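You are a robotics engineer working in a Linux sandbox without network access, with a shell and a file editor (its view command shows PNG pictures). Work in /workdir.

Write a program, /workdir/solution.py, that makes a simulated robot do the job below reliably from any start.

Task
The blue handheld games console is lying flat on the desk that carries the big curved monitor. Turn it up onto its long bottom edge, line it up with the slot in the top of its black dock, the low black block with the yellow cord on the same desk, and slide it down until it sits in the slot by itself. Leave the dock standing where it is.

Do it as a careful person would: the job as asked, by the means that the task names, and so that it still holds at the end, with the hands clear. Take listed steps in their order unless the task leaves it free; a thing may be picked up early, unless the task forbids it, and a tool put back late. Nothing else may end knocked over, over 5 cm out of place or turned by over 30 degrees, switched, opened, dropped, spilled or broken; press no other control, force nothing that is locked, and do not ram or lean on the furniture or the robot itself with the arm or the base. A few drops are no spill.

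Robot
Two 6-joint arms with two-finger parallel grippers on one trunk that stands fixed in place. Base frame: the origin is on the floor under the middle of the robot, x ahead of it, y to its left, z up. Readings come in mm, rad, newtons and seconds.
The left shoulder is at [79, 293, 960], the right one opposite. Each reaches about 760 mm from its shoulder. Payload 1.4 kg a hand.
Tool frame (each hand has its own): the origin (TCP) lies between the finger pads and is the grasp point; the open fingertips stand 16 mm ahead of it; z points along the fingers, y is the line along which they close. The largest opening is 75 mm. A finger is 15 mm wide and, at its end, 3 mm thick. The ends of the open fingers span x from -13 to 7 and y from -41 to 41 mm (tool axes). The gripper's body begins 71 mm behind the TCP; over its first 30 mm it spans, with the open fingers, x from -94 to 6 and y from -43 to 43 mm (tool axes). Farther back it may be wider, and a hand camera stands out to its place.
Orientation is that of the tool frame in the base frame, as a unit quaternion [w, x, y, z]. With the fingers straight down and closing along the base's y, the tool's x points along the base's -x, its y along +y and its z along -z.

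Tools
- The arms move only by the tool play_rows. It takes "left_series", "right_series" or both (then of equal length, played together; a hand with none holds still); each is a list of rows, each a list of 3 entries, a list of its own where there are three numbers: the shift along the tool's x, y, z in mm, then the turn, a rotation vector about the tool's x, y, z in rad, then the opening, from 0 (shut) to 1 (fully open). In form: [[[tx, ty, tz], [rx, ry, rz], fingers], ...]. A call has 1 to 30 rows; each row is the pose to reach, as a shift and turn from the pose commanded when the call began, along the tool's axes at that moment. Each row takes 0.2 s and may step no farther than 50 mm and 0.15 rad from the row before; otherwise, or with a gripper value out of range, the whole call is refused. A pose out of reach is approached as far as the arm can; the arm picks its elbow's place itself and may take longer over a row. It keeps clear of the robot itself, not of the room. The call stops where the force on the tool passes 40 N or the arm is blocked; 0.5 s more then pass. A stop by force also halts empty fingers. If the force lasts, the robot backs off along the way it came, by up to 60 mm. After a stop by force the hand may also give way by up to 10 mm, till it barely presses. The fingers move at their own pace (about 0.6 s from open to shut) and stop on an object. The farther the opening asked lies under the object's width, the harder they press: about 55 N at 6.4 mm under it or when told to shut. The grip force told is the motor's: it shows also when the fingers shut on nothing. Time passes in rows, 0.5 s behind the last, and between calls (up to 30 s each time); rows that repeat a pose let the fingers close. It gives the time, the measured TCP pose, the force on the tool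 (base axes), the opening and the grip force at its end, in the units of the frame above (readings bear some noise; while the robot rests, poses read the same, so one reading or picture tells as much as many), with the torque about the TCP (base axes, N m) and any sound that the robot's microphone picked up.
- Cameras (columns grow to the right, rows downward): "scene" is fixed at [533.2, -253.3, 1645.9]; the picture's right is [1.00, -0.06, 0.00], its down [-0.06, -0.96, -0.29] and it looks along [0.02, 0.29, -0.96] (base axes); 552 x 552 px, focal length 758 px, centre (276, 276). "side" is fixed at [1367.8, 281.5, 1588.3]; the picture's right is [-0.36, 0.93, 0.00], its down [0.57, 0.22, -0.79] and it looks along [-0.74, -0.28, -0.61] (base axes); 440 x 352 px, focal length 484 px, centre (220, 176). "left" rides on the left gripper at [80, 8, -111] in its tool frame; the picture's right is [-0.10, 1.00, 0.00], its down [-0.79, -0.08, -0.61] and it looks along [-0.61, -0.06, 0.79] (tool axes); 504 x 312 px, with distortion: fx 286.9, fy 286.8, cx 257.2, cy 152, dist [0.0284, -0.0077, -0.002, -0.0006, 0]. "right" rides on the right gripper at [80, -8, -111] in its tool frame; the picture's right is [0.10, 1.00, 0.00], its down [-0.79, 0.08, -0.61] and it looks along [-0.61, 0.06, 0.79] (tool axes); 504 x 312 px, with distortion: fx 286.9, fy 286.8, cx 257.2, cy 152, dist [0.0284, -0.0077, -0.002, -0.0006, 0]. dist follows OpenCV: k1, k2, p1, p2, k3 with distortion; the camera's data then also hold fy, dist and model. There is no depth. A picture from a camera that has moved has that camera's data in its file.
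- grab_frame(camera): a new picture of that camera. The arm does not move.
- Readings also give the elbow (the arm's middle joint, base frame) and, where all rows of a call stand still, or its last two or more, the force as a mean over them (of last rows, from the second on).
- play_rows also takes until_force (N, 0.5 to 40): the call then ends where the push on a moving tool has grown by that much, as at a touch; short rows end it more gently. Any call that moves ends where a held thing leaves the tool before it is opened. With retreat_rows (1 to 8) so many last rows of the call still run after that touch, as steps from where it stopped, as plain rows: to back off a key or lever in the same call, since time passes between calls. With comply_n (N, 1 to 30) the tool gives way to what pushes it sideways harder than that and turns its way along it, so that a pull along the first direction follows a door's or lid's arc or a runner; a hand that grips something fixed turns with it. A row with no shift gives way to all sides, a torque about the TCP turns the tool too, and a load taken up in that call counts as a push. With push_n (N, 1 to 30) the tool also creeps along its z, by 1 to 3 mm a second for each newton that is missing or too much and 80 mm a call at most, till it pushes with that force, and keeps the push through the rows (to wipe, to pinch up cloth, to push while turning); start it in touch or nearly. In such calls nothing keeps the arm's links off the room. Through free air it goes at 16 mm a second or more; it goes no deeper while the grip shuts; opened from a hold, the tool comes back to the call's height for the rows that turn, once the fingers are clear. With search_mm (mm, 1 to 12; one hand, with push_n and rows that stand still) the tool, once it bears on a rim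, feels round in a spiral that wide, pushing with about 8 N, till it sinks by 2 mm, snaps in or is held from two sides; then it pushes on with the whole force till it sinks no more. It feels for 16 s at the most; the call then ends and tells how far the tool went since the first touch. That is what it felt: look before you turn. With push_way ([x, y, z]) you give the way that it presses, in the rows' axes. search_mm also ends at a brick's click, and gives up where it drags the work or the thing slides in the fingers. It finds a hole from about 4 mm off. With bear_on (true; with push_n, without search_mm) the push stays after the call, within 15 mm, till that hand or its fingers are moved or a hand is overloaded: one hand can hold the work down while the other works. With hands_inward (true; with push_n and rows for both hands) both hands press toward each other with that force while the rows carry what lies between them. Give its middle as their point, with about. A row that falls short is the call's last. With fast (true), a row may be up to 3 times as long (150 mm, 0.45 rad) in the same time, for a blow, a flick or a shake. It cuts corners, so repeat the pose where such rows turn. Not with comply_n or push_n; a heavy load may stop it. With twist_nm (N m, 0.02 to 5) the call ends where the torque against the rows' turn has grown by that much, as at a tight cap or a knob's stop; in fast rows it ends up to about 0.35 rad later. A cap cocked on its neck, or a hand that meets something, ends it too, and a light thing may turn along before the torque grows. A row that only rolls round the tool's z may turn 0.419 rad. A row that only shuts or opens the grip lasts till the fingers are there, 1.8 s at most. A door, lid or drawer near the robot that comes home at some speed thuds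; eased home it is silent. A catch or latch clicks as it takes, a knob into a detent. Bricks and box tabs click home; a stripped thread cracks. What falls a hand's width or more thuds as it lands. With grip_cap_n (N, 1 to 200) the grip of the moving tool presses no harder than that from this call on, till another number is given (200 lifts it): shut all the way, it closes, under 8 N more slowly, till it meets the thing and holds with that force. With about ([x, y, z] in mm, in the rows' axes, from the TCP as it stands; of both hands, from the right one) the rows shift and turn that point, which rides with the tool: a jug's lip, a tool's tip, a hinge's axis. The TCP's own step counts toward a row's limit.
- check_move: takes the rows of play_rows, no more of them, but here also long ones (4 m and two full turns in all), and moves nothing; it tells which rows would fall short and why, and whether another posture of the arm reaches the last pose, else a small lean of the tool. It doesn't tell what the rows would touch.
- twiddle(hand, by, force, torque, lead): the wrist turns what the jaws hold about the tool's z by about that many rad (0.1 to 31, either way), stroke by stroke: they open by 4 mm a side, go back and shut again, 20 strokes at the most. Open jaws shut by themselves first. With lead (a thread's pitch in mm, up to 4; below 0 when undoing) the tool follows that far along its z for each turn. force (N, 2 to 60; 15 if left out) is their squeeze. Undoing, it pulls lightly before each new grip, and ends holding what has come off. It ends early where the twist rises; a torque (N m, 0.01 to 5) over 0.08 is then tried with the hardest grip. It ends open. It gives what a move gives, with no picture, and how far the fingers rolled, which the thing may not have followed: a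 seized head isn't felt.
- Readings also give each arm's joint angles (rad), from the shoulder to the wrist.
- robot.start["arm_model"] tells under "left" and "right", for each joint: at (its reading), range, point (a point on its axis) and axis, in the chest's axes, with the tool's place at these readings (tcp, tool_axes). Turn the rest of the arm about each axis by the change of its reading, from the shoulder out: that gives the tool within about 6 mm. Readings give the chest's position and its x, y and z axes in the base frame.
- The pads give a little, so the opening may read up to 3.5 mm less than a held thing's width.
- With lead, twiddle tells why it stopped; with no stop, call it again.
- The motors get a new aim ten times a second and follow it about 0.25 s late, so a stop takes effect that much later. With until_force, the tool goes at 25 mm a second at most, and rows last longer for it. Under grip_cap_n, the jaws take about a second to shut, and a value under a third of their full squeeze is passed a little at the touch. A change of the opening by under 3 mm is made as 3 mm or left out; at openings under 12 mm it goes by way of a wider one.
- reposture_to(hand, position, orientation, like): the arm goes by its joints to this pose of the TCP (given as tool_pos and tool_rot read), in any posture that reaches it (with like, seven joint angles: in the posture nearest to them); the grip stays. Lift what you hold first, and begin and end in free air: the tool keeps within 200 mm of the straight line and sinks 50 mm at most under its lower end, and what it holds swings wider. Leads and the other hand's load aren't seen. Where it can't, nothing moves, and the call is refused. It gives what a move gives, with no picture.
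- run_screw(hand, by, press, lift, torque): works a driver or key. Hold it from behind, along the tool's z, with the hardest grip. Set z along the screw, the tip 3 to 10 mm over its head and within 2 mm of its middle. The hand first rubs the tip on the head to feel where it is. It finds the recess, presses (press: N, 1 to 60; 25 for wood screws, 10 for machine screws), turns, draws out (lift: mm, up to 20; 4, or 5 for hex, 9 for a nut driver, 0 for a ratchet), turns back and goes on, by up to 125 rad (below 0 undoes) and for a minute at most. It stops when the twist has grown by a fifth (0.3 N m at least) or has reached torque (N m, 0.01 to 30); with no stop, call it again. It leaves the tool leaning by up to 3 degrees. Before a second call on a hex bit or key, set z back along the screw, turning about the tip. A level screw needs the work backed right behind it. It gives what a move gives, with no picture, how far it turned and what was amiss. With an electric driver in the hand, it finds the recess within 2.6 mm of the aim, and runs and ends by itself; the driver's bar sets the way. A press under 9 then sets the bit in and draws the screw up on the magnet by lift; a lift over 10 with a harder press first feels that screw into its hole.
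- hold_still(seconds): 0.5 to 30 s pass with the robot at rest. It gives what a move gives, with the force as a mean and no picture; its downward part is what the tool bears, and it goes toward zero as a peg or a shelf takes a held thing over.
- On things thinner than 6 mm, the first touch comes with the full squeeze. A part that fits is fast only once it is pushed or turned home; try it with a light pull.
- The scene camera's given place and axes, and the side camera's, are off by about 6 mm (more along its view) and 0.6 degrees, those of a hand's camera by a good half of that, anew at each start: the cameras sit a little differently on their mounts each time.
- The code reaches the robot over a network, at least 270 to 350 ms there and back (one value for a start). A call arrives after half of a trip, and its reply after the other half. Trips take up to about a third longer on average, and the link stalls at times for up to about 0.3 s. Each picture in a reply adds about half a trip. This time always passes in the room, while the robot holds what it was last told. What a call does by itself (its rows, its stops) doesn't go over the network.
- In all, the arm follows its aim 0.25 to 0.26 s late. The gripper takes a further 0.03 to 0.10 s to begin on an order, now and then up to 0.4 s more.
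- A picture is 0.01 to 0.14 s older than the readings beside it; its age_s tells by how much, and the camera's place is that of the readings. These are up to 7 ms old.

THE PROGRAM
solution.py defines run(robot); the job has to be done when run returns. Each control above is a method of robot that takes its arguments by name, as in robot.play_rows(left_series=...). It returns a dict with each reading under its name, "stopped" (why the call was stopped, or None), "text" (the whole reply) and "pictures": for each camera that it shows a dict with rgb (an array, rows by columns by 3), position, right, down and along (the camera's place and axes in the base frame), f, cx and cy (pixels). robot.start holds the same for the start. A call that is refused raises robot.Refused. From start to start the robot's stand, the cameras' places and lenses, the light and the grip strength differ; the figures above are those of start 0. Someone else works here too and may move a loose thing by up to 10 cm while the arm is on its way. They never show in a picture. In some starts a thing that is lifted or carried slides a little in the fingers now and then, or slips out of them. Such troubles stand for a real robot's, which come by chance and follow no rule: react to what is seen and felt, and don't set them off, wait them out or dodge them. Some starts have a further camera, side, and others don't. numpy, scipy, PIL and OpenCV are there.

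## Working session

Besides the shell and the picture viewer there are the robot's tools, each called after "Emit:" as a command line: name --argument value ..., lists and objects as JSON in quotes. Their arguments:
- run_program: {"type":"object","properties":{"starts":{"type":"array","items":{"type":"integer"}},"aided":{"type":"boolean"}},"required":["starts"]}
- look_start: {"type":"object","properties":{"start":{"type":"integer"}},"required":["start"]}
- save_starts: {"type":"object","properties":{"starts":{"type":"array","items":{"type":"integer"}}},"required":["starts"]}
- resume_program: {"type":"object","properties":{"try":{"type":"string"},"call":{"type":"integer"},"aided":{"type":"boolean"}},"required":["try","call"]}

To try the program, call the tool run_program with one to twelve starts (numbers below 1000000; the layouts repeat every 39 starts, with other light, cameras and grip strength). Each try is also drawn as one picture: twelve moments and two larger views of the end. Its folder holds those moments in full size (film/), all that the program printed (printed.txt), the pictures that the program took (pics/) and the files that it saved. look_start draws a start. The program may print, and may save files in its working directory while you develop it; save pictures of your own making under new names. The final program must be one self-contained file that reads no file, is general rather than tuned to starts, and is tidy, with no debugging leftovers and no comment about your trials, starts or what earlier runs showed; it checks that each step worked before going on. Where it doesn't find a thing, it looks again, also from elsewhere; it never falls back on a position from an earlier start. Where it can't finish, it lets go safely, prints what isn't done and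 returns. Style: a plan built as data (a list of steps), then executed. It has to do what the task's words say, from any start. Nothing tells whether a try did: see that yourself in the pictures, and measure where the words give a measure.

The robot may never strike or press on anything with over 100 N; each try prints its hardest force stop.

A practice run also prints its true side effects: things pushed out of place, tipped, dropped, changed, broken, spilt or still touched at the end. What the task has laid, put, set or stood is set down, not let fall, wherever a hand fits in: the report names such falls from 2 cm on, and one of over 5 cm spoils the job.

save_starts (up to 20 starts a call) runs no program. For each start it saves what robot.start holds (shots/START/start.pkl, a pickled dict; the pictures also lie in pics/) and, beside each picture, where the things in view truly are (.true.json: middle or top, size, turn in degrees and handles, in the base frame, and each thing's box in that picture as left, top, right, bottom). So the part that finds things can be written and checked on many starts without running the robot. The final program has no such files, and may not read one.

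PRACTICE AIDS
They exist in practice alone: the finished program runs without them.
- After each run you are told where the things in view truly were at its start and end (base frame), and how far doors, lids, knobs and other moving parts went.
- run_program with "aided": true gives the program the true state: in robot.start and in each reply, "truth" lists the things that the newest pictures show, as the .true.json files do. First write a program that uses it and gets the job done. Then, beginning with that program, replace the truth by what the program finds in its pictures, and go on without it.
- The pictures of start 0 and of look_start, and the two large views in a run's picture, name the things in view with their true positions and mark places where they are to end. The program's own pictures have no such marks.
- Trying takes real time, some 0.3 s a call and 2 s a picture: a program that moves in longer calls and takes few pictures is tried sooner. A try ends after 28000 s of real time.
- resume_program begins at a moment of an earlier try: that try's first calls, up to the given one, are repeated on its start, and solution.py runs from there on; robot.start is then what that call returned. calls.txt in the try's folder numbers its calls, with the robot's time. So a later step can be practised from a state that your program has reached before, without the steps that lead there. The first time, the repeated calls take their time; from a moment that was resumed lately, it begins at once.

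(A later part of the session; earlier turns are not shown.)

Emit:
run_program --starts '[12,13,14,15,16,17,18,19,20,21,22,23]' --aided true

```text
start 12: the program ran to its end; ended at 99 s after 91 calls; force stops 0; side effects: none; picture: runs/012_start12/film.png
truly, at the start (base frame, mm): handheld console middle [640.0, -166.0, 729.0], turned 0.0 degrees; console dock slot top [628.0, 85.0, 732.0], turned 28.0 degrees; console dock middle [628.0, 85.0, 770.0], turned 28.0 degrees; curved monitor power button middle [719.0, -11.0, 901.0], slid to -0.0 (shut 0.0, open 2.0)
truly, at the end (base frame, mm): handheld console middle [629.0, 85.0, 778.0], turned 28.0 degrees; console dock slot top [632.0, 87.0, 732.0], turned 28.0 degrees; console dock middle [632.0, 87.0, 770.0], turned 28.0 degrees; curved monitor power button middle [719.0, -11.0, 901.0], slid to -0.0 (shut 0.0, open 2.0); coiled earphone lead middle [900.0, -120.0, 724.0], turned 117.0 degrees
truly, parts that move: curved monitor power button slides from 0 (shut) to 2 (open) mm: -0 at the start, -0 to -0 on the way, -0 at the end
['console', 'dock', 'console'] [1.2 1.1 1.2]

start 13: the program ran to its end; ended at 140 s after 132 calls; force stops 0; side effects: none; picture: runs/012_start13/film.png
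truly, at the start (base frame, mm): handheld console middle [640.0, -66.0, 729.0], turned 0.0 degrees; console dock slot top [628.0, 185.0, 732.0], turned 28.0 degrees; console dock middle [628.0, 185.0, 770.0], turned 28.0 degrees; curved monitor power button middle [719.0, 89.0, 901.0], slid to -0.0 (shut 0.0, open 2.0)
truly, at the end (base frame, mm): handheld console middle [626.0, 181.0, 778.0], turned 27.0 degrees; console dock slot top [631.0, 187.0, 732.0], turned 28.0 degrees; console dock middle [631.0, 187.0, 770.0], turned 28.0 degrees; curved monitor power button middle [719.0, 89.0, 901.0], slid to -0.0 (shut 0.0, open 2.0); coiled earphone lead middle [900.0, -20.0, 724.0], turned 117.0 degrees
truly, parts that move: curved monitor power button slides from 0 (shut) to 2 (open) mm: -0 at the start, -0 to -0 on the way, -0 at the end
['console', 'dock', 'console'] [5.1 1.4 2.7]

start 14: the program ran to its end; ended at 120 s after 107 calls; force stops 0; side effects: none; picture: runs/012_start14/film.png
truly, at the start (base frame, mm): handheld console middle [590.0, -116.0, 729.0], turned 0.0 degrees; console dock slot top [578.0, 135.0, 732.0], turned 28.0 degrees; console dock middle [578.0, 135.0, 770.0], turned 28.0 degrees; curved monitor power button middle [669.0, 39.0, 901.0], slid to -0.0 (shut 0.0, open 2.0)
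truly, at the end (base frame, mm): handheld console middle [581.0, 134.0, 778.0], turned 26.0 degrees; console dock slot top [578.0, 135.0, 732.0], turned 28.0 degrees; console dock middle [578.0, 135.0, 770.0], turned 28.0 degrees; curved monitor power button middle [669.0, 39.0, 901.0], slid to -0.0 (shut 0.0, open 2.0); coiled earphone lead middle [850.0, -70.0, 724.0], turned 117.0 degrees
truly, parts that move: curved monitor power button slides from 0 (shut) to 2 (open) mm: -0 at the start, -0 to -0 on the way, -0 at the end
['console', 'dock', 'console'] [1.1 3.3 2. ]

start 15: the program ran to its end; ended at 125 s after 110 calls; force stops 0; side effects: none; picture: runs/012_start15/film.png
truly, at the start (base frame, mm): handheld console middle [640.0, -116.0, 729.0], turned 0.0 degrees; console dock slot top [628.0, 135.0, 732.0], turned 28.0 degrees; console dock middle [628.0, 135.0, 770.0], turned 28.0 degrees; curved monitor power button middle [719.0, 39.0, 901.0], slid to -0.0 (shut 0.0, open 2.0)
truly, at the end (base frame, mm): handheld console middle [630.0, 133.0, 778.0], turned 27.0 degrees; console dock slot top [628.0, 135.0, 732.0], turned 28.0 degrees; console dock middle [628.0, 135.0, 770.0], turned 28.0 degrees; curved monitor power button middle [719.0, 39.0, 901.0], slid to -0.0 (shut 0.0, open 2.0); coiled earphone lead middle [900.0, -70.0, 724.0], turned 117.0 degrees
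truly, parts that move: curved monitor power button slides from 0 (shut) to 2 (open) mm: -0 at the start, -0 to -0 on the way, -0 at the end
['console', 'dock', 'console'] [0.6 2.1 2.8]

start 16: the program ran to its end; ended at 107 s after 93 calls; force stops 0; side effects: none; picture: runs/012_start16/film.png
truly, at the start (base frame, mm): handheld console middle [640.0, -166.0, 729.0], turned 0.0 degrees; console dock slot top [628.0, 85.0, 732.0], turned 28.0 degrees; console dock middle [628.0, 85.0, 770.0], turned 28.0 degrees
truly, at the end (base frame, mm): handheld console middle [628.0, 83.0, 778.0], turned 27.0 degrees; console dock slot top [631.0, 86.0, 732.0], turned 28.0 degrees; console dock middle [631.0, 86.0, 770.0], turned 28.0 degrees; coiled earphone lead middle [900.0, -120.0, 724.0], turned 117.0 degrees
truly, parts that move: curved monitor power button slides from 0 (shut) to 2 (open) mm: -0 at the start, -0 to -0 on the way, -0 at the end
['console', 'dock', 'console'] [5.2 2.1 0.8]

start 17: the program ran to its end; ended at 104 s after 93 calls; force stops 0; side effects: none; picture: runs/012_start17/film.png
truly, at the start (base frame, mm): handheld console middle [640.0, -66.0, 729.0], turned 0.0 degrees; console dock slot top [628.0, 185.0, 732.0], turned 28.0 degrees; console dock middle [628.0, 185.0, 770.0], turned 28.0 degrees
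truly, at the end (base frame, mm): handheld console middle [633.0, 189.0, 778.0], turned 27.0 degrees; console dock slot top [631.0, 187.0, 732.0], turned 28.0 degrees; console dock middle [631.0, 187.0, 770.0], turned 28.0 degrees; curved monitor power button middle [719.0, 89.0, 901.0], slid to -0.0 (shut 0.0, open 2.0); coiled earphone lead middle [900.0, -20.0, 724.0], turned 117.0 degrees
truly, parts that move: curved monitor power button slides from 0 (shut) to 2 (open) mm: -0 at the start, -0 to -0 on the way, -0 at the end
['console', 'dock', 'console'] [3.5 2.1 3.1]

start 18: the program ran to its end; ended at 115 s after 104 calls; force stops 0; side effects: none; picture: runs/012_start18/film.png
truly, at the start (base frame, mm): handheld console middle [590.0, -116.0, 729.0], turned 0.0 degrees; console dock slot top [578.0, 135.0, 732.0], turned 28.0 degrees; console dock middle [578.0, 135.0, 770.0], turned 28.0 degrees; curved monitor power button middle [669.0, 39.0, 901.0], slid to -0.0 (shut 0.0, open 2.0)
truly, at the end (base frame, mm): handheld console middle [578.0, 133.0, 778.0], turned 27.0 degrees; console dock slot top [580.0, 136.0, 732.0], turned 28.0 degrees; console dock middle [580.0, 136.0, 770.0], turned 28.0 degrees; curved monitor power button middle [669.0, 39.0, 901.0], slid to -0.0 (shut 0.0, open 2.0); coiled earphone lead middle [850.0, -70.0, 724.0], turned 117.0 degrees
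truly, parts that move: curved monitor power button slides from 0 (shut) to 2 (open) mm: -0 at the start, -0 to -0 on the way, -0 at the end
['console', 'dock', 'console'] [2.4 1.4 1.8]

start 19: the program ran to its end; ended at 128 s after 118 calls; force stops 0; side effects: none; picture: runs/012_start19/film.png
truly, at the start (base frame, mm): handheld console middle [640.0, -116.0, 729.0], turned 0.0 degrees; console dock slot top [628.0, 135.0, 732.0], turned 28.0 degrees; console dock middle [628.0, 135.0, 770.0], turned 28.0 degrees
truly, at the end (base frame, mm): handheld console middle [631.0, 136.0, 778.0], turned 28.0 degrees; console dock slot top [632.0, 137.0, 732.0], turned 28.0 degrees; console dock middle [632.0, 137.0, 770.0], turned 28.0 degrees; coiled earphone lead middle [900.0, -70.0, 724.0], turned 117.0 degrees
truly, parts that move: curved monitor power button slides from 0 (shut) to 2 (open) mm: -0 at the start, -0 to -0 on the way, -0 at the end
['console', 'dock', 'console'] [1.8 2.1 2.8]

start 20: the program ran to its end; ended at 130 s after 117 calls; force stops 0; side effects: none; picture: runs/012_start20/film.png
truly, at the start (base frame, mm): handheld console middle [640.0, -166.0, 729.0], turned 0.0 degrees; console dock slot top [628.0, 85.0, 732.0], turned 28.0 degrees; console dock middle [628.0, 85.0, 770.0], turned 28.0 degrees; curved monitor power button middle [719.0, -11.0, 901.0], slid to -0.0 (shut 0.0, open 2.0)
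truly, at the end (base frame, mm): handheld console middle [628.0, 82.0, 778.0], turned 27.0 degrees; console dock slot top [628.0, 85.0, 732.0], turned 28.0 degrees; console dock middle [628.0, 85.0, 770.0], turned 28.0 degrees; curved monitor power button middle [719.0, -11.0, 901.0], slid to -0.0 (shut 0.0, open 2.0); coiled earphone lead middle [900.0, -120.0, 724.0], turned 117.0 degrees
truly, parts that move: curved monitor power button slides from 0 (shut) to 2 (open) mm: -0 at the start, -0 to -0 on the way, -0 at the end
['console', 'dock', 'console'] [2.3 1.  2.2]

start 21: the program ran to its end; ended at 115 s after 104 calls; force stops 0; side effects: none; picture: runs/012_start21/film.png
truly, at the start (base frame, mm): handheld console middle [640.0, -66.0, 729.0], turned 0.0 degrees; console dock slot top [628.0, 185.0, 732.0], turned 28.0 degrees; console dock middle [628.0, 185.0, 770.0], turned 28.0 degrees
truly, at the end (base frame, mm): handheld console middle [626.0, 184.0, 778.0], turned 28.0 degrees; console dock slot top [629.0, 186.0, 732.0], turned 28.0 degrees; console dock middle [629.0, 186.0, 770.0], turned 28.0 degrees; coiled earphone lead middle [900.0, -20.0, 724.0], turned 117.0 degrees
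truly, parts that move: curved monitor power button slides from 0 (shut) to 2 (open) mm: -0 at the start, -0 to -0 on the way, -0 at the end
['console', 'dock', 'console'] [4.9 1.5 0.8]

start 22: the program ran to its end; ended at 120 s after 112 calls; force stops 0; side effects: none; picture: runs/012_start22/film.png
truly, at the start (base frame, mm): handheld console middle [590.0, -116.0, 729.0], turned 0.0 degrees; console dock slot top [578.0, 135.0, 732.0], turned 28.0 degrees; console dock middle [578.0, 135.0, 770.0], turned 28.0 degrees; curved monitor power button middle [669.0, 39.0, 901.0], slid to -0.0 (shut 0.0, open 2.0)
truly, at the end (base frame, mm): handheld console middle [577.0, 133.0, 778.0], turned 27.0 degrees; console dock slot top [578.0, 135.0, 732.0], turned 28.0 degrees; console dock middle [578.0, 135.0, 770.0], turned 28.0 degrees; curved monitor power button middle [669.0, 39.0, 901.0], slid to -0.0 (shut 0.0, open 2.0)
truly, parts that move: curved monitor power button slides from 0 (shut) to 2 (open) mm: -0 at the start, -0 to -0 on the way, -0 at the end
['console', 'dock', 'console'] [3.  2.8 2.5]

start 23: the program ran to its end; ended at 108 s after 93 calls; force stops 0; side effects: none; picture: runs/012_start23/film.png
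truly, at the start (base frame, mm): handheld console middle [640.0, -116.0, 729.0], turned 0.0 degrees; console dock slot top [628.0, 135.0, 732.0], turned 28.0 degrees; console dock middle [628.0, 135.0, 770.0], turned 28.0 degrees; curved monitor power button middle [719.0, 39.0, 901.0], slid to -0.0 (shut 0.0, open 2.0)
truly, at the end (base frame, mm): handheld console middle [633.0, 136.0, 778.0], turned 28.0 degrees; console dock slot top [632.0, 137.0, 732.0], turned 28.0 degrees; console dock middle [632.0, 137.0, 770.0], turned 28.0 degrees; curved monitor power button middle [719.0, 39.0, 901.0], slid to -0.0 (shut 0.0, open 2.0); coiled earphone lead middle [900.0, -70.0, 724.0], turned 117.0 degrees
truly, parts that move: curved monitor power button slides from 0 (shut) to 2 (open) mm: -0 at the start, -0 to -0 on the way, -0 at the end
['console', 'dock', 'console'] [0.2 0.2 1.4]
```

```bash
cd /workdir && ls && cat build.sh && wc -l src/*.py && cat src/p1.py src/p2.py
```

```text
build.sh
dev
pics
runs
shots
solution.py
src
start0
cd /workdir; cat src/p1.py src/p2.py src/p3.py src/p4.py > solution.py; [ "$1" = final ] || cat src/dbg.py >> solution.py; python -m pyflakes solution.py 2>/dev/null; python -c "import ast;ast.parse(open('/workdir/solution.py').read())"
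   40 src/dbg.py
  131 src/p1.py
  300 src/p2.py
  114 src/p3.py
  230 src/p4.py
  815 total
"""Turn the handheld console up onto its bottom edge and seat it in its dock.

Lengths are in mm and angles in degrees. Poses are 4x4 matrices in the base frame.
Console frame: at its middle, x along its length, z through its thickness.
Dock frame: on the desk under its middle, x along the slot, y toward the tall back wall.

The arms are soft and their readings are off, so every move is steered by a running estimate
(Belief) that fits the outlines of console, dock and fingers to the cameras' pictures.
"""
import copy
import functools
import itertools

import cv2
import numpy as np
from numpy.linalg import inv, norm
from scipy.spatial import ConvexHull
from scipy.spatial.transform import Rotation

DESK = 720.0
LENGTH, WIDTH, THICKNESS = 235.0, 92.0, 18.0
DOCK_LENGTH, DOCK_WIDTH, WALL = 170.0, 60.0, 16.0
BACK_HEIGHT, FRONT_HEIGHT, SLOT_FLOOR = 100.0, 42.0, 12.0
OPENING = 75.0
# Sections of a finger: place along the tool's z, reach of its flank along x, thickness.
FINGER = [(16, -3, 3.5), (0, -17, 6.5), (-11, -23, 8.5), (-28, -46, 15.5), (-43, -66, 22), (-55, -94, 27)]


# ---------------------------------------------------------------- geometry

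def frame(R=None, p=(0, 0, 0)):
    M = np.eye(4)
    if R is not None:
        M[:3, :3] = R
    M[:3, 3] = p
    return M


def shift(x, y, z):
    return frame(None, (x, y, z))


def turn(axes, angles):
    return frame(Rotation.from_euler(axes, angles, degrees=True).as_matrix())


def pointing(yaw, pitch, roll):
    """Tool attitude from the fingers' heading and dip; at roll 0 the camera is underneath."""
    return turn('ZYX', [yaw, pitch, roll]) @ turn('y', 90)


def apply(M, points):
    return np.asarray(points, float) @ M[:3, :3].T + M[:3, 3]


def motion(six):
    return frame(Rotation.from_rotvec(np.radians(six[3:])).as_matrix(), six[:3])


def difference(A, B):
    """The shift and turn, in A's axes, that lead from A to B."""
    D = inv(A) @ B
    return np.r_[D[:3, 3], np.degrees(Rotation.from_matrix(D[:3, :3]).as_rotvec())]


def apart(A, B):
    six = difference(A, B)
    return norm(six[:3]), norm(six[3:])


def adjoint(M):
    """Carries a small shift and turn from frame M into the frame that M is given in."""
    R = M[:3, :3]
    return np.block([[R, np.radians(np.cross(M[:3, 3], R.T).T)], [np.zeros((3, 3)), R]])


def heading(M):
    return np.degrees(np.arctan2(M[1, 0], M[0, 0]))


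# ---------------------------------------------------------------- shapes

class Solid:
    """A convex part of a body."""

    def __init__(self, points):
        hull = ConvexHull(np.array(points, float))
        self.points = hull.points[hull.vertices]
        self.planes = np.unique(hull.equations.round(5), axis=0)

    def hides(self, eye, points, margin):
        start = self.planes[:, :3] @ eye + self.planes[:, 3] - margin
        slope = (points - eye) @ self.planes[:, :3].T
        cut = -start / np.where(np.abs(slope) < 1e-9, 1e-9, slope)
        return np.where(slope < 0, cut, 0).max(1) < np.minimum(np.where(slope >= 0, cut, 1).min(1), 1)


SIGNS = np.array(list(itertools.product((-1, 1), repeat=3)))


def block(low, high, bevel=0.0):
    middle, half = (np.array(high) + low) / 2, (np.array(high) - low) / 2
    return Solid(np.vstack([middle + SIGNS * (half - bevel + bevel * axis) for axis in np.eye(3)]))


def console_shape(corner=40.0, rounding=6.0):
    points = []
    for a, b in itertools.product(np.radians(np.linspace(0, 90, 4)), np.radians(np.linspace(0, 90, 9))):
        radius = corner - rounding * (1 - np.cos(a))
        points.append(SIGNS * [LENGTH / 2 - corner + radius * np.cos(b), WIDTH / 2 - corner + radius * np.sin(b),
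                               THICKNESS / 2 - rounding * (1 - np.sin(a))])
    return [Solid(np.vstack(points))]


def dock_shape():
    x, y = DOCK_LENGTH / 2, DOCK_WIDTH / 2
    return [block((-x, y - WALL, 0), (x, y, BACK_HEIGHT), 2), block((-x, -y, 0), (x, WALL - y, FRONT_HEIGHT), 2),
            block((-x, 1 - y, 0), (x, y - 1, SLOT_FLOOR), 1)]


@functools.lru_cache(None)
def finger_shape(gap):
    def section(side, z, flank, thick):
        return [(x, side * (gap / 2 + y), z) for x in (6, flank) for y in (0, thick)]
    return [Solid(section(side, *a) + section(side, *b)) for side in (-1, 1) for a, b in zip(FINGER, FINGER[1:])]


SHAPES = {'console': console_shape(), 'dock': dock_shape()}
PALM = [block((-94, -68, -90), (8, 68, -53)), block((-85, -40, -260), (-3, 40, -90))]


# ---------------------------------------------------------------- pictures

class View:
    """One picture, with the colour cues that tell the things from their surroundings."""

    def __init__(self, camera, picture):
        self.camera, self.picture = camera, picture
        rgb = cv2.GaussianBlur(picture['rgb'].astype(np.float32), (0, 0), 0.6)
        self.size = np.array(rgb.shape[1::-1])
        self.log = np.log(rgb + 25)
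        red, green, blue = np.moveaxis(cv2.GaussianBlur(rgb, (0, 0), 0.8), 2, 0)
        light = (red + green + blue) / 3
        self.yellow = (np.minimum(red, green) - blue) / (green + 30)
        self.black = np.clip((110 - light * np.sqrt(85 / np.median(light))) / 50, 0, 1).astype(np.float32)
        self.blue = (blue - red) / (blue + red + 20) / 0.07
        self.dark = -np.log(light + 25) / 0.35

    def project(self, points):
        pic = self.picture
        x, y = np.moveaxis(points[..., :2] / np.maximum(points[..., 2:], 1), -1, 0)
        if 'dist' in pic:
            k1, k2, p1, p2, _ = pic['dist']
            r = np.minimum(x * x + y * y, 2)
            gain = 1 + k1 * r + k2 * r * r
            x, y = (x * gain + 2 * p1 * x * y + p2 * (r + 2 * x * x), y * gain + p1 * (r + 2 * y * y) + 2 * p2 * x * y)
        return np.stack([pic['f'] * x + pic['cx'] - 0.5, pic.get('fy', pic['f']) * y + pic['cy'] - 0.5], -1)

    def read(self, image, pixels):
        pixels = pixels.astype(np.float32)
        return cv2.remap(image, pixels[..., 0], pixels[..., 1], cv2.INTER_LINEAR, borderMode=cv2.BORDER_REPLICATE)

    def shows(self, pixels):
        return ((pixels > 3) & (pixels < self.size - 4)).all(-1)

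    def contrast(self, name, inner, outer):
        """How much the inner pixels look like the thing and the outer ones unlike it; 1 is plain to see."""
        darker = self.read(self.dark, inner) - self.read(self.dark, outer)
        if name == 'console':
            bluer = self.read(self.blue, inner) - self.read(self.blue, outer)
            return np.maximum(bluer + 0.3 * np.clip(darker, 0, 1), 0)
        return np.clip(darker, 0, 1) * self.read(self.black, inner) * (self.read(self.yellow, outer) < 0.4)

    def edges(self, name, pixels, normals, reach):
        """Distance along each normal to the thing's edge, and how far that is to be trusted."""
        steps = np.arange(-reach - 3, reach + 3.1, 0.5)
        line = pixels[:, None] + steps[None, :, None] * normals[:, None]
        colour = self.read(self.log, line)
        slope = norm(colour[:, 7:-5] - colour[:, 5:-7], axis=2)
        contrast = self.contrast(name, line[:, 2:-10], line[:, 10:-2])
        contrast /= np.maximum(contrast.max(1, keepdims=True), 1)
        score = slope * contrast * np.where(contrast.max(1, keepdims=True) < 1, 1, contrast)
        steps, row = steps[6:-6], np.arange(len(pixels))
        best = np.argmax(np.sqrt(score) * np.exp(-0.5 * (steps / reach) ** 2), axis=1)
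        near = np.clip(best[:, None] + np.arange(-2, 3), 0, len(steps) - 1)
        weight = slope[row[:, None], near] ** 3 + 1e-9
        trust = np.clip((score[row, best] - 0.03) / 0.1, 0, 1) * (best > 0) * (best < len(steps) - 1)
        return (steps[near] * weight).sum(1) / weight.sum(1), trust

    def silhouette(self, M, solid, spacing):
        """Points of a solid (posed by M in the camera) that lie on its outline, with outward normals."""
        seen = apply(M, solid.points)
        if seen[:, 2].min() < 15:
            return np.zeros((0, 3)), np.zeros((0, 2))
        ring = cv2.convexHull((seen[:, :2] / seen[:, 2:]).astype(np.float32), returnPoints=False)[:, 0]
        ring = np.r_[ring, ring[0]]
        corners = self.project(seen[ring])
        sides = np.diff(corners, axis=0)
        lengths = norm(sides, axis=1) + 1e-9
        walked = np.r_[0, np.cumsum(lengths)]
        marks = np.arange(spacing / 2, min(walked[-1], 4000), spacing)
        i = np.searchsorted(walked, marks) - 1
        part = ((marks - walked[i]) / lengths[i])[:, None]
        near, far = seen[ring[i], 2:], seen[ring[i + 1], 2:]
        part = part * near / (part * near + (1 - part) * far)
        normals = np.c_[sides[i, 1], -sides[i, 0]] / lengths[i, None]
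        normals *= np.sign(((corners[i] - corners[:-1].mean(0)) * normals).sum(1))[:, None]
        return solid.points[ring[i]] * (1 - part) + solid.points[ring[i + 1]] * part, normals


# ---------------------------------------------------------------- estimate

def on_desk(mm, degrees):
    """The spread of a thing that is level on the desk."""
    return [mm, mm, 0.5, 0.2, 0.2, degrees]


class Belief:
    """Best guess of where cameras, hands and things truly are, with their joint uncertainty."""

    NAMES = ('scene', 'scene lens', 'left', 'left lens', 'right', 'right lens', 'console', 'dock')

    def __init__(self):
        self.pose = {'scene lens': np.eye(4)}
        self.cov = np.eye(6 * len(self.NAMES)) * 1e-6
        self.gap = {}

    def rows(self, name):
        first = 6 * self.NAMES.index(name)
        return slice(first, first + 6)

    def place(self, name, pose, spread, on=None):
        """Start a pose afresh; with `on`, it shares the error of the pose that it rests on."""
        self.pose[name] = pose
        link = np.eye(len(self.cov))
        link[self.rows(name)] = 0
        if on:
            link[self.rows(name), self.rows(on)] = adjoint(inv(pose) @ self.pose[on])
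        self.cov = link @ self.cov @ link.T
        self.loosen([name], pose, spread)

    def loosen(self, names, about, spread):
        """Allow that these poses have moved as one, by about `spread` in the axes of `about`."""
        noise = np.zeros((len(self.cov), 6))
        for name in names:
            noise[self.rows(name)] = adjoint(inv(self.pose[name]) @ about) * spread
        self.cov = self.cov + noise @ noise.T

    def correct(self, change):
        self.pose = {name: pose @ motion(change[self.rows(name)]) for name, pose in self.pose.items()}

    def eye(self, camera):
        return self.pose[camera] @ self.pose[camera + ' lens']

    def shape(self, name):
        return SHAPES[name] if name in SHAPES else finger_shape(round(self.gap[name]))

    def outline(self, view, name, spacing=4.0):
        """The unhidden outline of a body: its points, pixels and outward normals."""
        to_camera = inv(self.eye(view.camera))
        M = to_camera @ self.pose[name]
        pieces = [view.silhouette(M, solid, spacing) for solid in self.shape(name)]
        points, normals = (np.vstack(column) for column in zip(*pieces))
        piece = np.concatenate([np.full(len(p), k) for k, (p, _) in enumerate(pieces)])
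        seen = apply(M, points)
        pixels = view.project(seen)
        free = view.shows(pixels)
        beside = seen + np.pad(normals, ((0, 0), (0, 1))) * seen[:, 2:] * 2.5 / view.picture['f']
        for other in [n for n in ('console', 'dock', 'left', 'right') if n in self.pose]:
            back = inv(to_camera @ self.pose[other])
            solids = self.shape(other) + ([] if other in SHAPES else PALM[:1] if other == view.camera else PALM)
            margin = 0 if other == name else 1.5 if other in SHAPES else 3 if other == view.camera else 8
            # An outline counts only where nothing of a like colour lies behind it either.
            probe = apply(back, beside if name == 'console' and other in SHAPES else 4 * beside)
            for k, solid in enumerate(solids):
                if name == 'dock' and other == 'console':
                    free &= ~solid.hides(back[:3, 3], apply(back, seen), margin)
                else:
                    free &= ~solid.hides(back[:3, 3], probe, margin) | ((piece == k) & (other == name))
        return points[free], pixels[free], normals[free]

    def sensitivity(self, view, name, points):
        """Pixels moved by each of the points for a small change of each pose."""
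        holder, lens = view.camera, view.camera + ' lens'
        M = inv(self.eye(holder)) @ self.pose[name]
        pixels = view.project(apply(M, points))
        local = np.stack([view.project(apply(M @ motion(0.01 * six), points)) - pixels for six in np.eye(6)], -1) / 0.01
        J = np.zeros((len(points), 2, len(self.cov)))
        J[..., self.rows(name)] += local
        J[..., self.rows(holder)] -= local @ adjoint(inv(self.pose[name]) @ self.pose[holder])
        J[..., self.rows(lens)] -= local @ adjoint(inv(M))
        return J

    def search(self, view, names):
        """A few distinct corrections under which the colours fit the outlines well."""
        parts = [(name, *self.outline(view, name, 6.0)) for name in names]
        parts = [(name, pixels, normals, self.sensitivity(view, name, points))
                 for name, points, pixels, normals in parts if len(points)]
        if not parts:
            return []
        root = np.linalg.cholesky(self.cov + 1e-6 * np.eye(len(self.cov)))
        moves = np.vstack([J for *_, J in parts]).reshape(-1, len(root)) @ root
        _, sizes, ways = np.linalg.svd(moves / np.sqrt(len(moves) / 2), full_matrices=False)
        sizes, ways = sizes[sizes > 0.6], ways[sizes > 0.6]
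        if not len(sizes):
            return [np.zeros(len(root))]
        basis = root @ ways.T
        random = np.random.default_rng(0)
        guesses = 1.4 * random.standard_normal((4000, len(sizes)))
        for grain in (4.0, 2.5, 1.5, 1.0, 0.5, 0.0):
            score = -2.0 * np.log1p((guesses ** 2).sum(1) / 2)
            for name, pixels, normals, J in parts:
                moved = pixels + np.tensordot(guesses, J @ basis, (1, 2))
                score += np.log1p(view.contrast(name, moved - 2.5 * normals, moved + 2.5 * normals)).sum(1)
            best = []
            while len(best) < (12 if grain > 2 else 3) and np.isfinite(score.max()):
                best.append(guesses[np.argmax(score)])
                score[norm((guesses - best[-1]) * sizes, axis=1) < 4] = -np.inf
            jitter = random.standard_normal((1200 // len(best), len(best), len(sizes))) * np.minimum(grain / sizes, 0.6)
            guesses = np.vstack([best, (best + jitter).reshape(-1, len(sizes))])
        return [basis @ guess for guess in best]

    def refine(self, view, names, change):
        """Pull the outlines onto the picture's edges. Gives the new belief and each body's (share, count) matched."""
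        new = copy.copy(self)
        stiffness = inv(self.cov + 1e-6 * np.eye(len(self.cov)))
        for reach in (4, 3, 3):
            new.pose = self.pose
            new.correct(change)
            found = []
            for name in names:
                points, pixels, normals = new.outline(view, name)
                if len(points):
                    J = (new.sensitivity(view, name, points) * normals[..., None]).sum(1)
                    found.append((np.full(len(J), name), J, *view.edges(name, pixels, normals, reach)))
            if not found:
                return self, {}
            owner, J, distance, trust = (np.concatenate(column) for column in zip(*found))
            wanted = distance + J @ change
            for width in (2.0, 1.5, 1.0, 0.8, 0.8):
                weight = trust / (1 + ((wanted - J @ change) / width) ** 2) ** 2 / 2.0 ** 2
                information = stiffness + J.T @ (J * weight[:, None])
                change = np.linalg.solve(information, J.T @ (weight * wanted))
        new.pose, new.cov = self.pose, inv(information)
        new.correct(change)
        match = trust * np.exp(-0.5 * (wanted - J @ change) ** 2)
        return new, {name: (match[owner == name].mean(), match[owner == name].sum()) for name in names if name in owner}

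    def see(self, view, names):
        """Take in a picture. Gives the new belief and the bodies that it was found to show."""
        fits = [self.refine(view, names, change) for change in self.search(view, names)]
        new, match = max(fits, key=lambda fit: sum(count for _, count in fit[1].values()), default=(self, {}))
        good = [name for name in names if name in match and match[name][0] > 0.3 and match[name][1] > 7]
        if len(good) == len(match):
            return new, match
        return self.see(view, good) if good else (self, {})

    def top_view(self, view, image, height, corner, cells, cell):
        """The image as it would look from straight above, on a level plane."""
        x, y = np.meshgrid(*(corner[k] + cell * np.arange(cells[k]) for k in (0, 1)), indexing='ij')
        seen = apply(inv(self.eye(view.camera)), np.stack([x, y, np.full_like(x, height)], -1))
        pixels = view.project(seen)
        shown = view.shows(pixels) & (seen[..., 2] > 15)
        flat = view.read(image, pixels)
        return np.where(shown, flat, np.median(flat[shown]) if shown.any() else 0).astype(np.float32)

    def spots(self, view, image, height, size, count):
        """The level poses within reach where an oblong of this size stands out most in the image."""
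        corner, cell = np.array([300.0, -500.0]), 4.0
        flat = self.top_view(view, image, height, corner, (170, 250), cell)
        x, y = np.meshgrid(*[cell * np.arange(-40, 41)] * 2, indexing='ij')
        yaws, scores = np.arange(-90, 90, 6), []
        for c, s in zip(np.cos(np.radians(yaws)), np.sin(np.radians(yaws))):
            along, across = (c * x + s * y), (c * y - s * x)
            inside = np.abs(along) < size[0] / 2, np.abs(across) < size[1] / 2
            zones = [inside[0] & inside[1]]
            zones += [inside[1] & (np.abs(side * along - size[0] / 2 - 22) < 12) for side in (-1, 1)]
            zones += [inside[0] & (np.abs(side * across - size[1] / 2 - 22) < 12) for side in (-1, 1)]
            core, *rims = (cv2.filter2D(flat, -1, (zone / zone.sum()).astype(np.float32)) for zone in zones)
            scores.append(core - np.mean(np.sort(rims, axis=0)[2:], axis=0))
        scores, found = np.array(scores), []
        for _ in range(count):
            k, i, j = np.unravel_index(np.argmax(scores), scores.shape)
            found.append(shift(*(corner + cell * np.array([i, j])), DESK) @ turn('z', yaws[k]))
            scores[:, max(i - 15, 0):i + 16, max(j - 15, 0):j + 16] = -np.inf
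        return found

    def choose(self, view, name, guesses, spread):
        """Try a thing at each of the guessed poses. Gives the belief that fits best, or None."""
        best, rating = None, 0.5
        for guess in guesses:
            trial = copy.deepcopy(self)
            trial.place(name, guess, spread)
            trial, match = trial.see(view, [name])
            share = match[name][0] if match and match[name][1] > 25 else 0
            if name == 'dock' and share and trial.shows_cord(view):
                share += 0.15
            if share > rating:
                best, rating = trial, share
        return best

    def find(self, view, name):
        """Look all over the desk for a thing, in a picture from above."""
        if name == 'console':
            spots = self.spots(view, view.blue, DESK + THICKNESS, (LENGTH - 15, WIDTH), 2)
            guesses = [spot @ shift(0, 0, THICKNESS / 2) for spot in spots]
        else:
            spots = self.spots(view, view.dark, DESK + FRONT_HEIGHT, (DOCK_LENGTH, DOCK_WIDTH), 4)
            guesses = [spot @ turn('z', yaw) for spot in spots for yaw in (0, 180)]
        return self.choose(view, name, guesses, on_desk(30, 8))

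    def sample(self, view, image, name, xs, ys, zs):
        """The image's values at a grid of points in a body's frame."""
        grid = np.stack(np.meshgrid(xs, ys, zs, indexing='ij'), -1).reshape(len(xs), -1, 3)
        return view.read(image, view.project(apply(inv(self.eye(view.camera)) @ self.pose[name], grid)))

    def shows_cord(self, view):
        """Whether a yellow cord lies behind the dock's tall wall, and not before its low one."""
        along, out = np.arange(-90, 91, 2), np.arange(34, 110, 2)
        behind, before = (self.sample(view, view.yellow, 'dock', along, side * out, [4]) for side in (1, -1))
        level = np.median([behind, before]) + 0.17
        return (behind > level).sum() > 2 * (before > level).sum() + 10

    def shows_contacts(self, view, side):
        """Whether the pair of gold contacts shows on the console's long edge on this side (+y or -y)."""
        along = np.arange(-60, 61)
        blue = self.sample(view, view.blue, 'console', along, [side * WIDTH / 2], [-1, 0, 1, 2]).mean(1)
        pair = max(blue[np.abs(along - x) < 3].mean() for x in (-11, 11))
        return np.median(blue) - pair > 1.2
```

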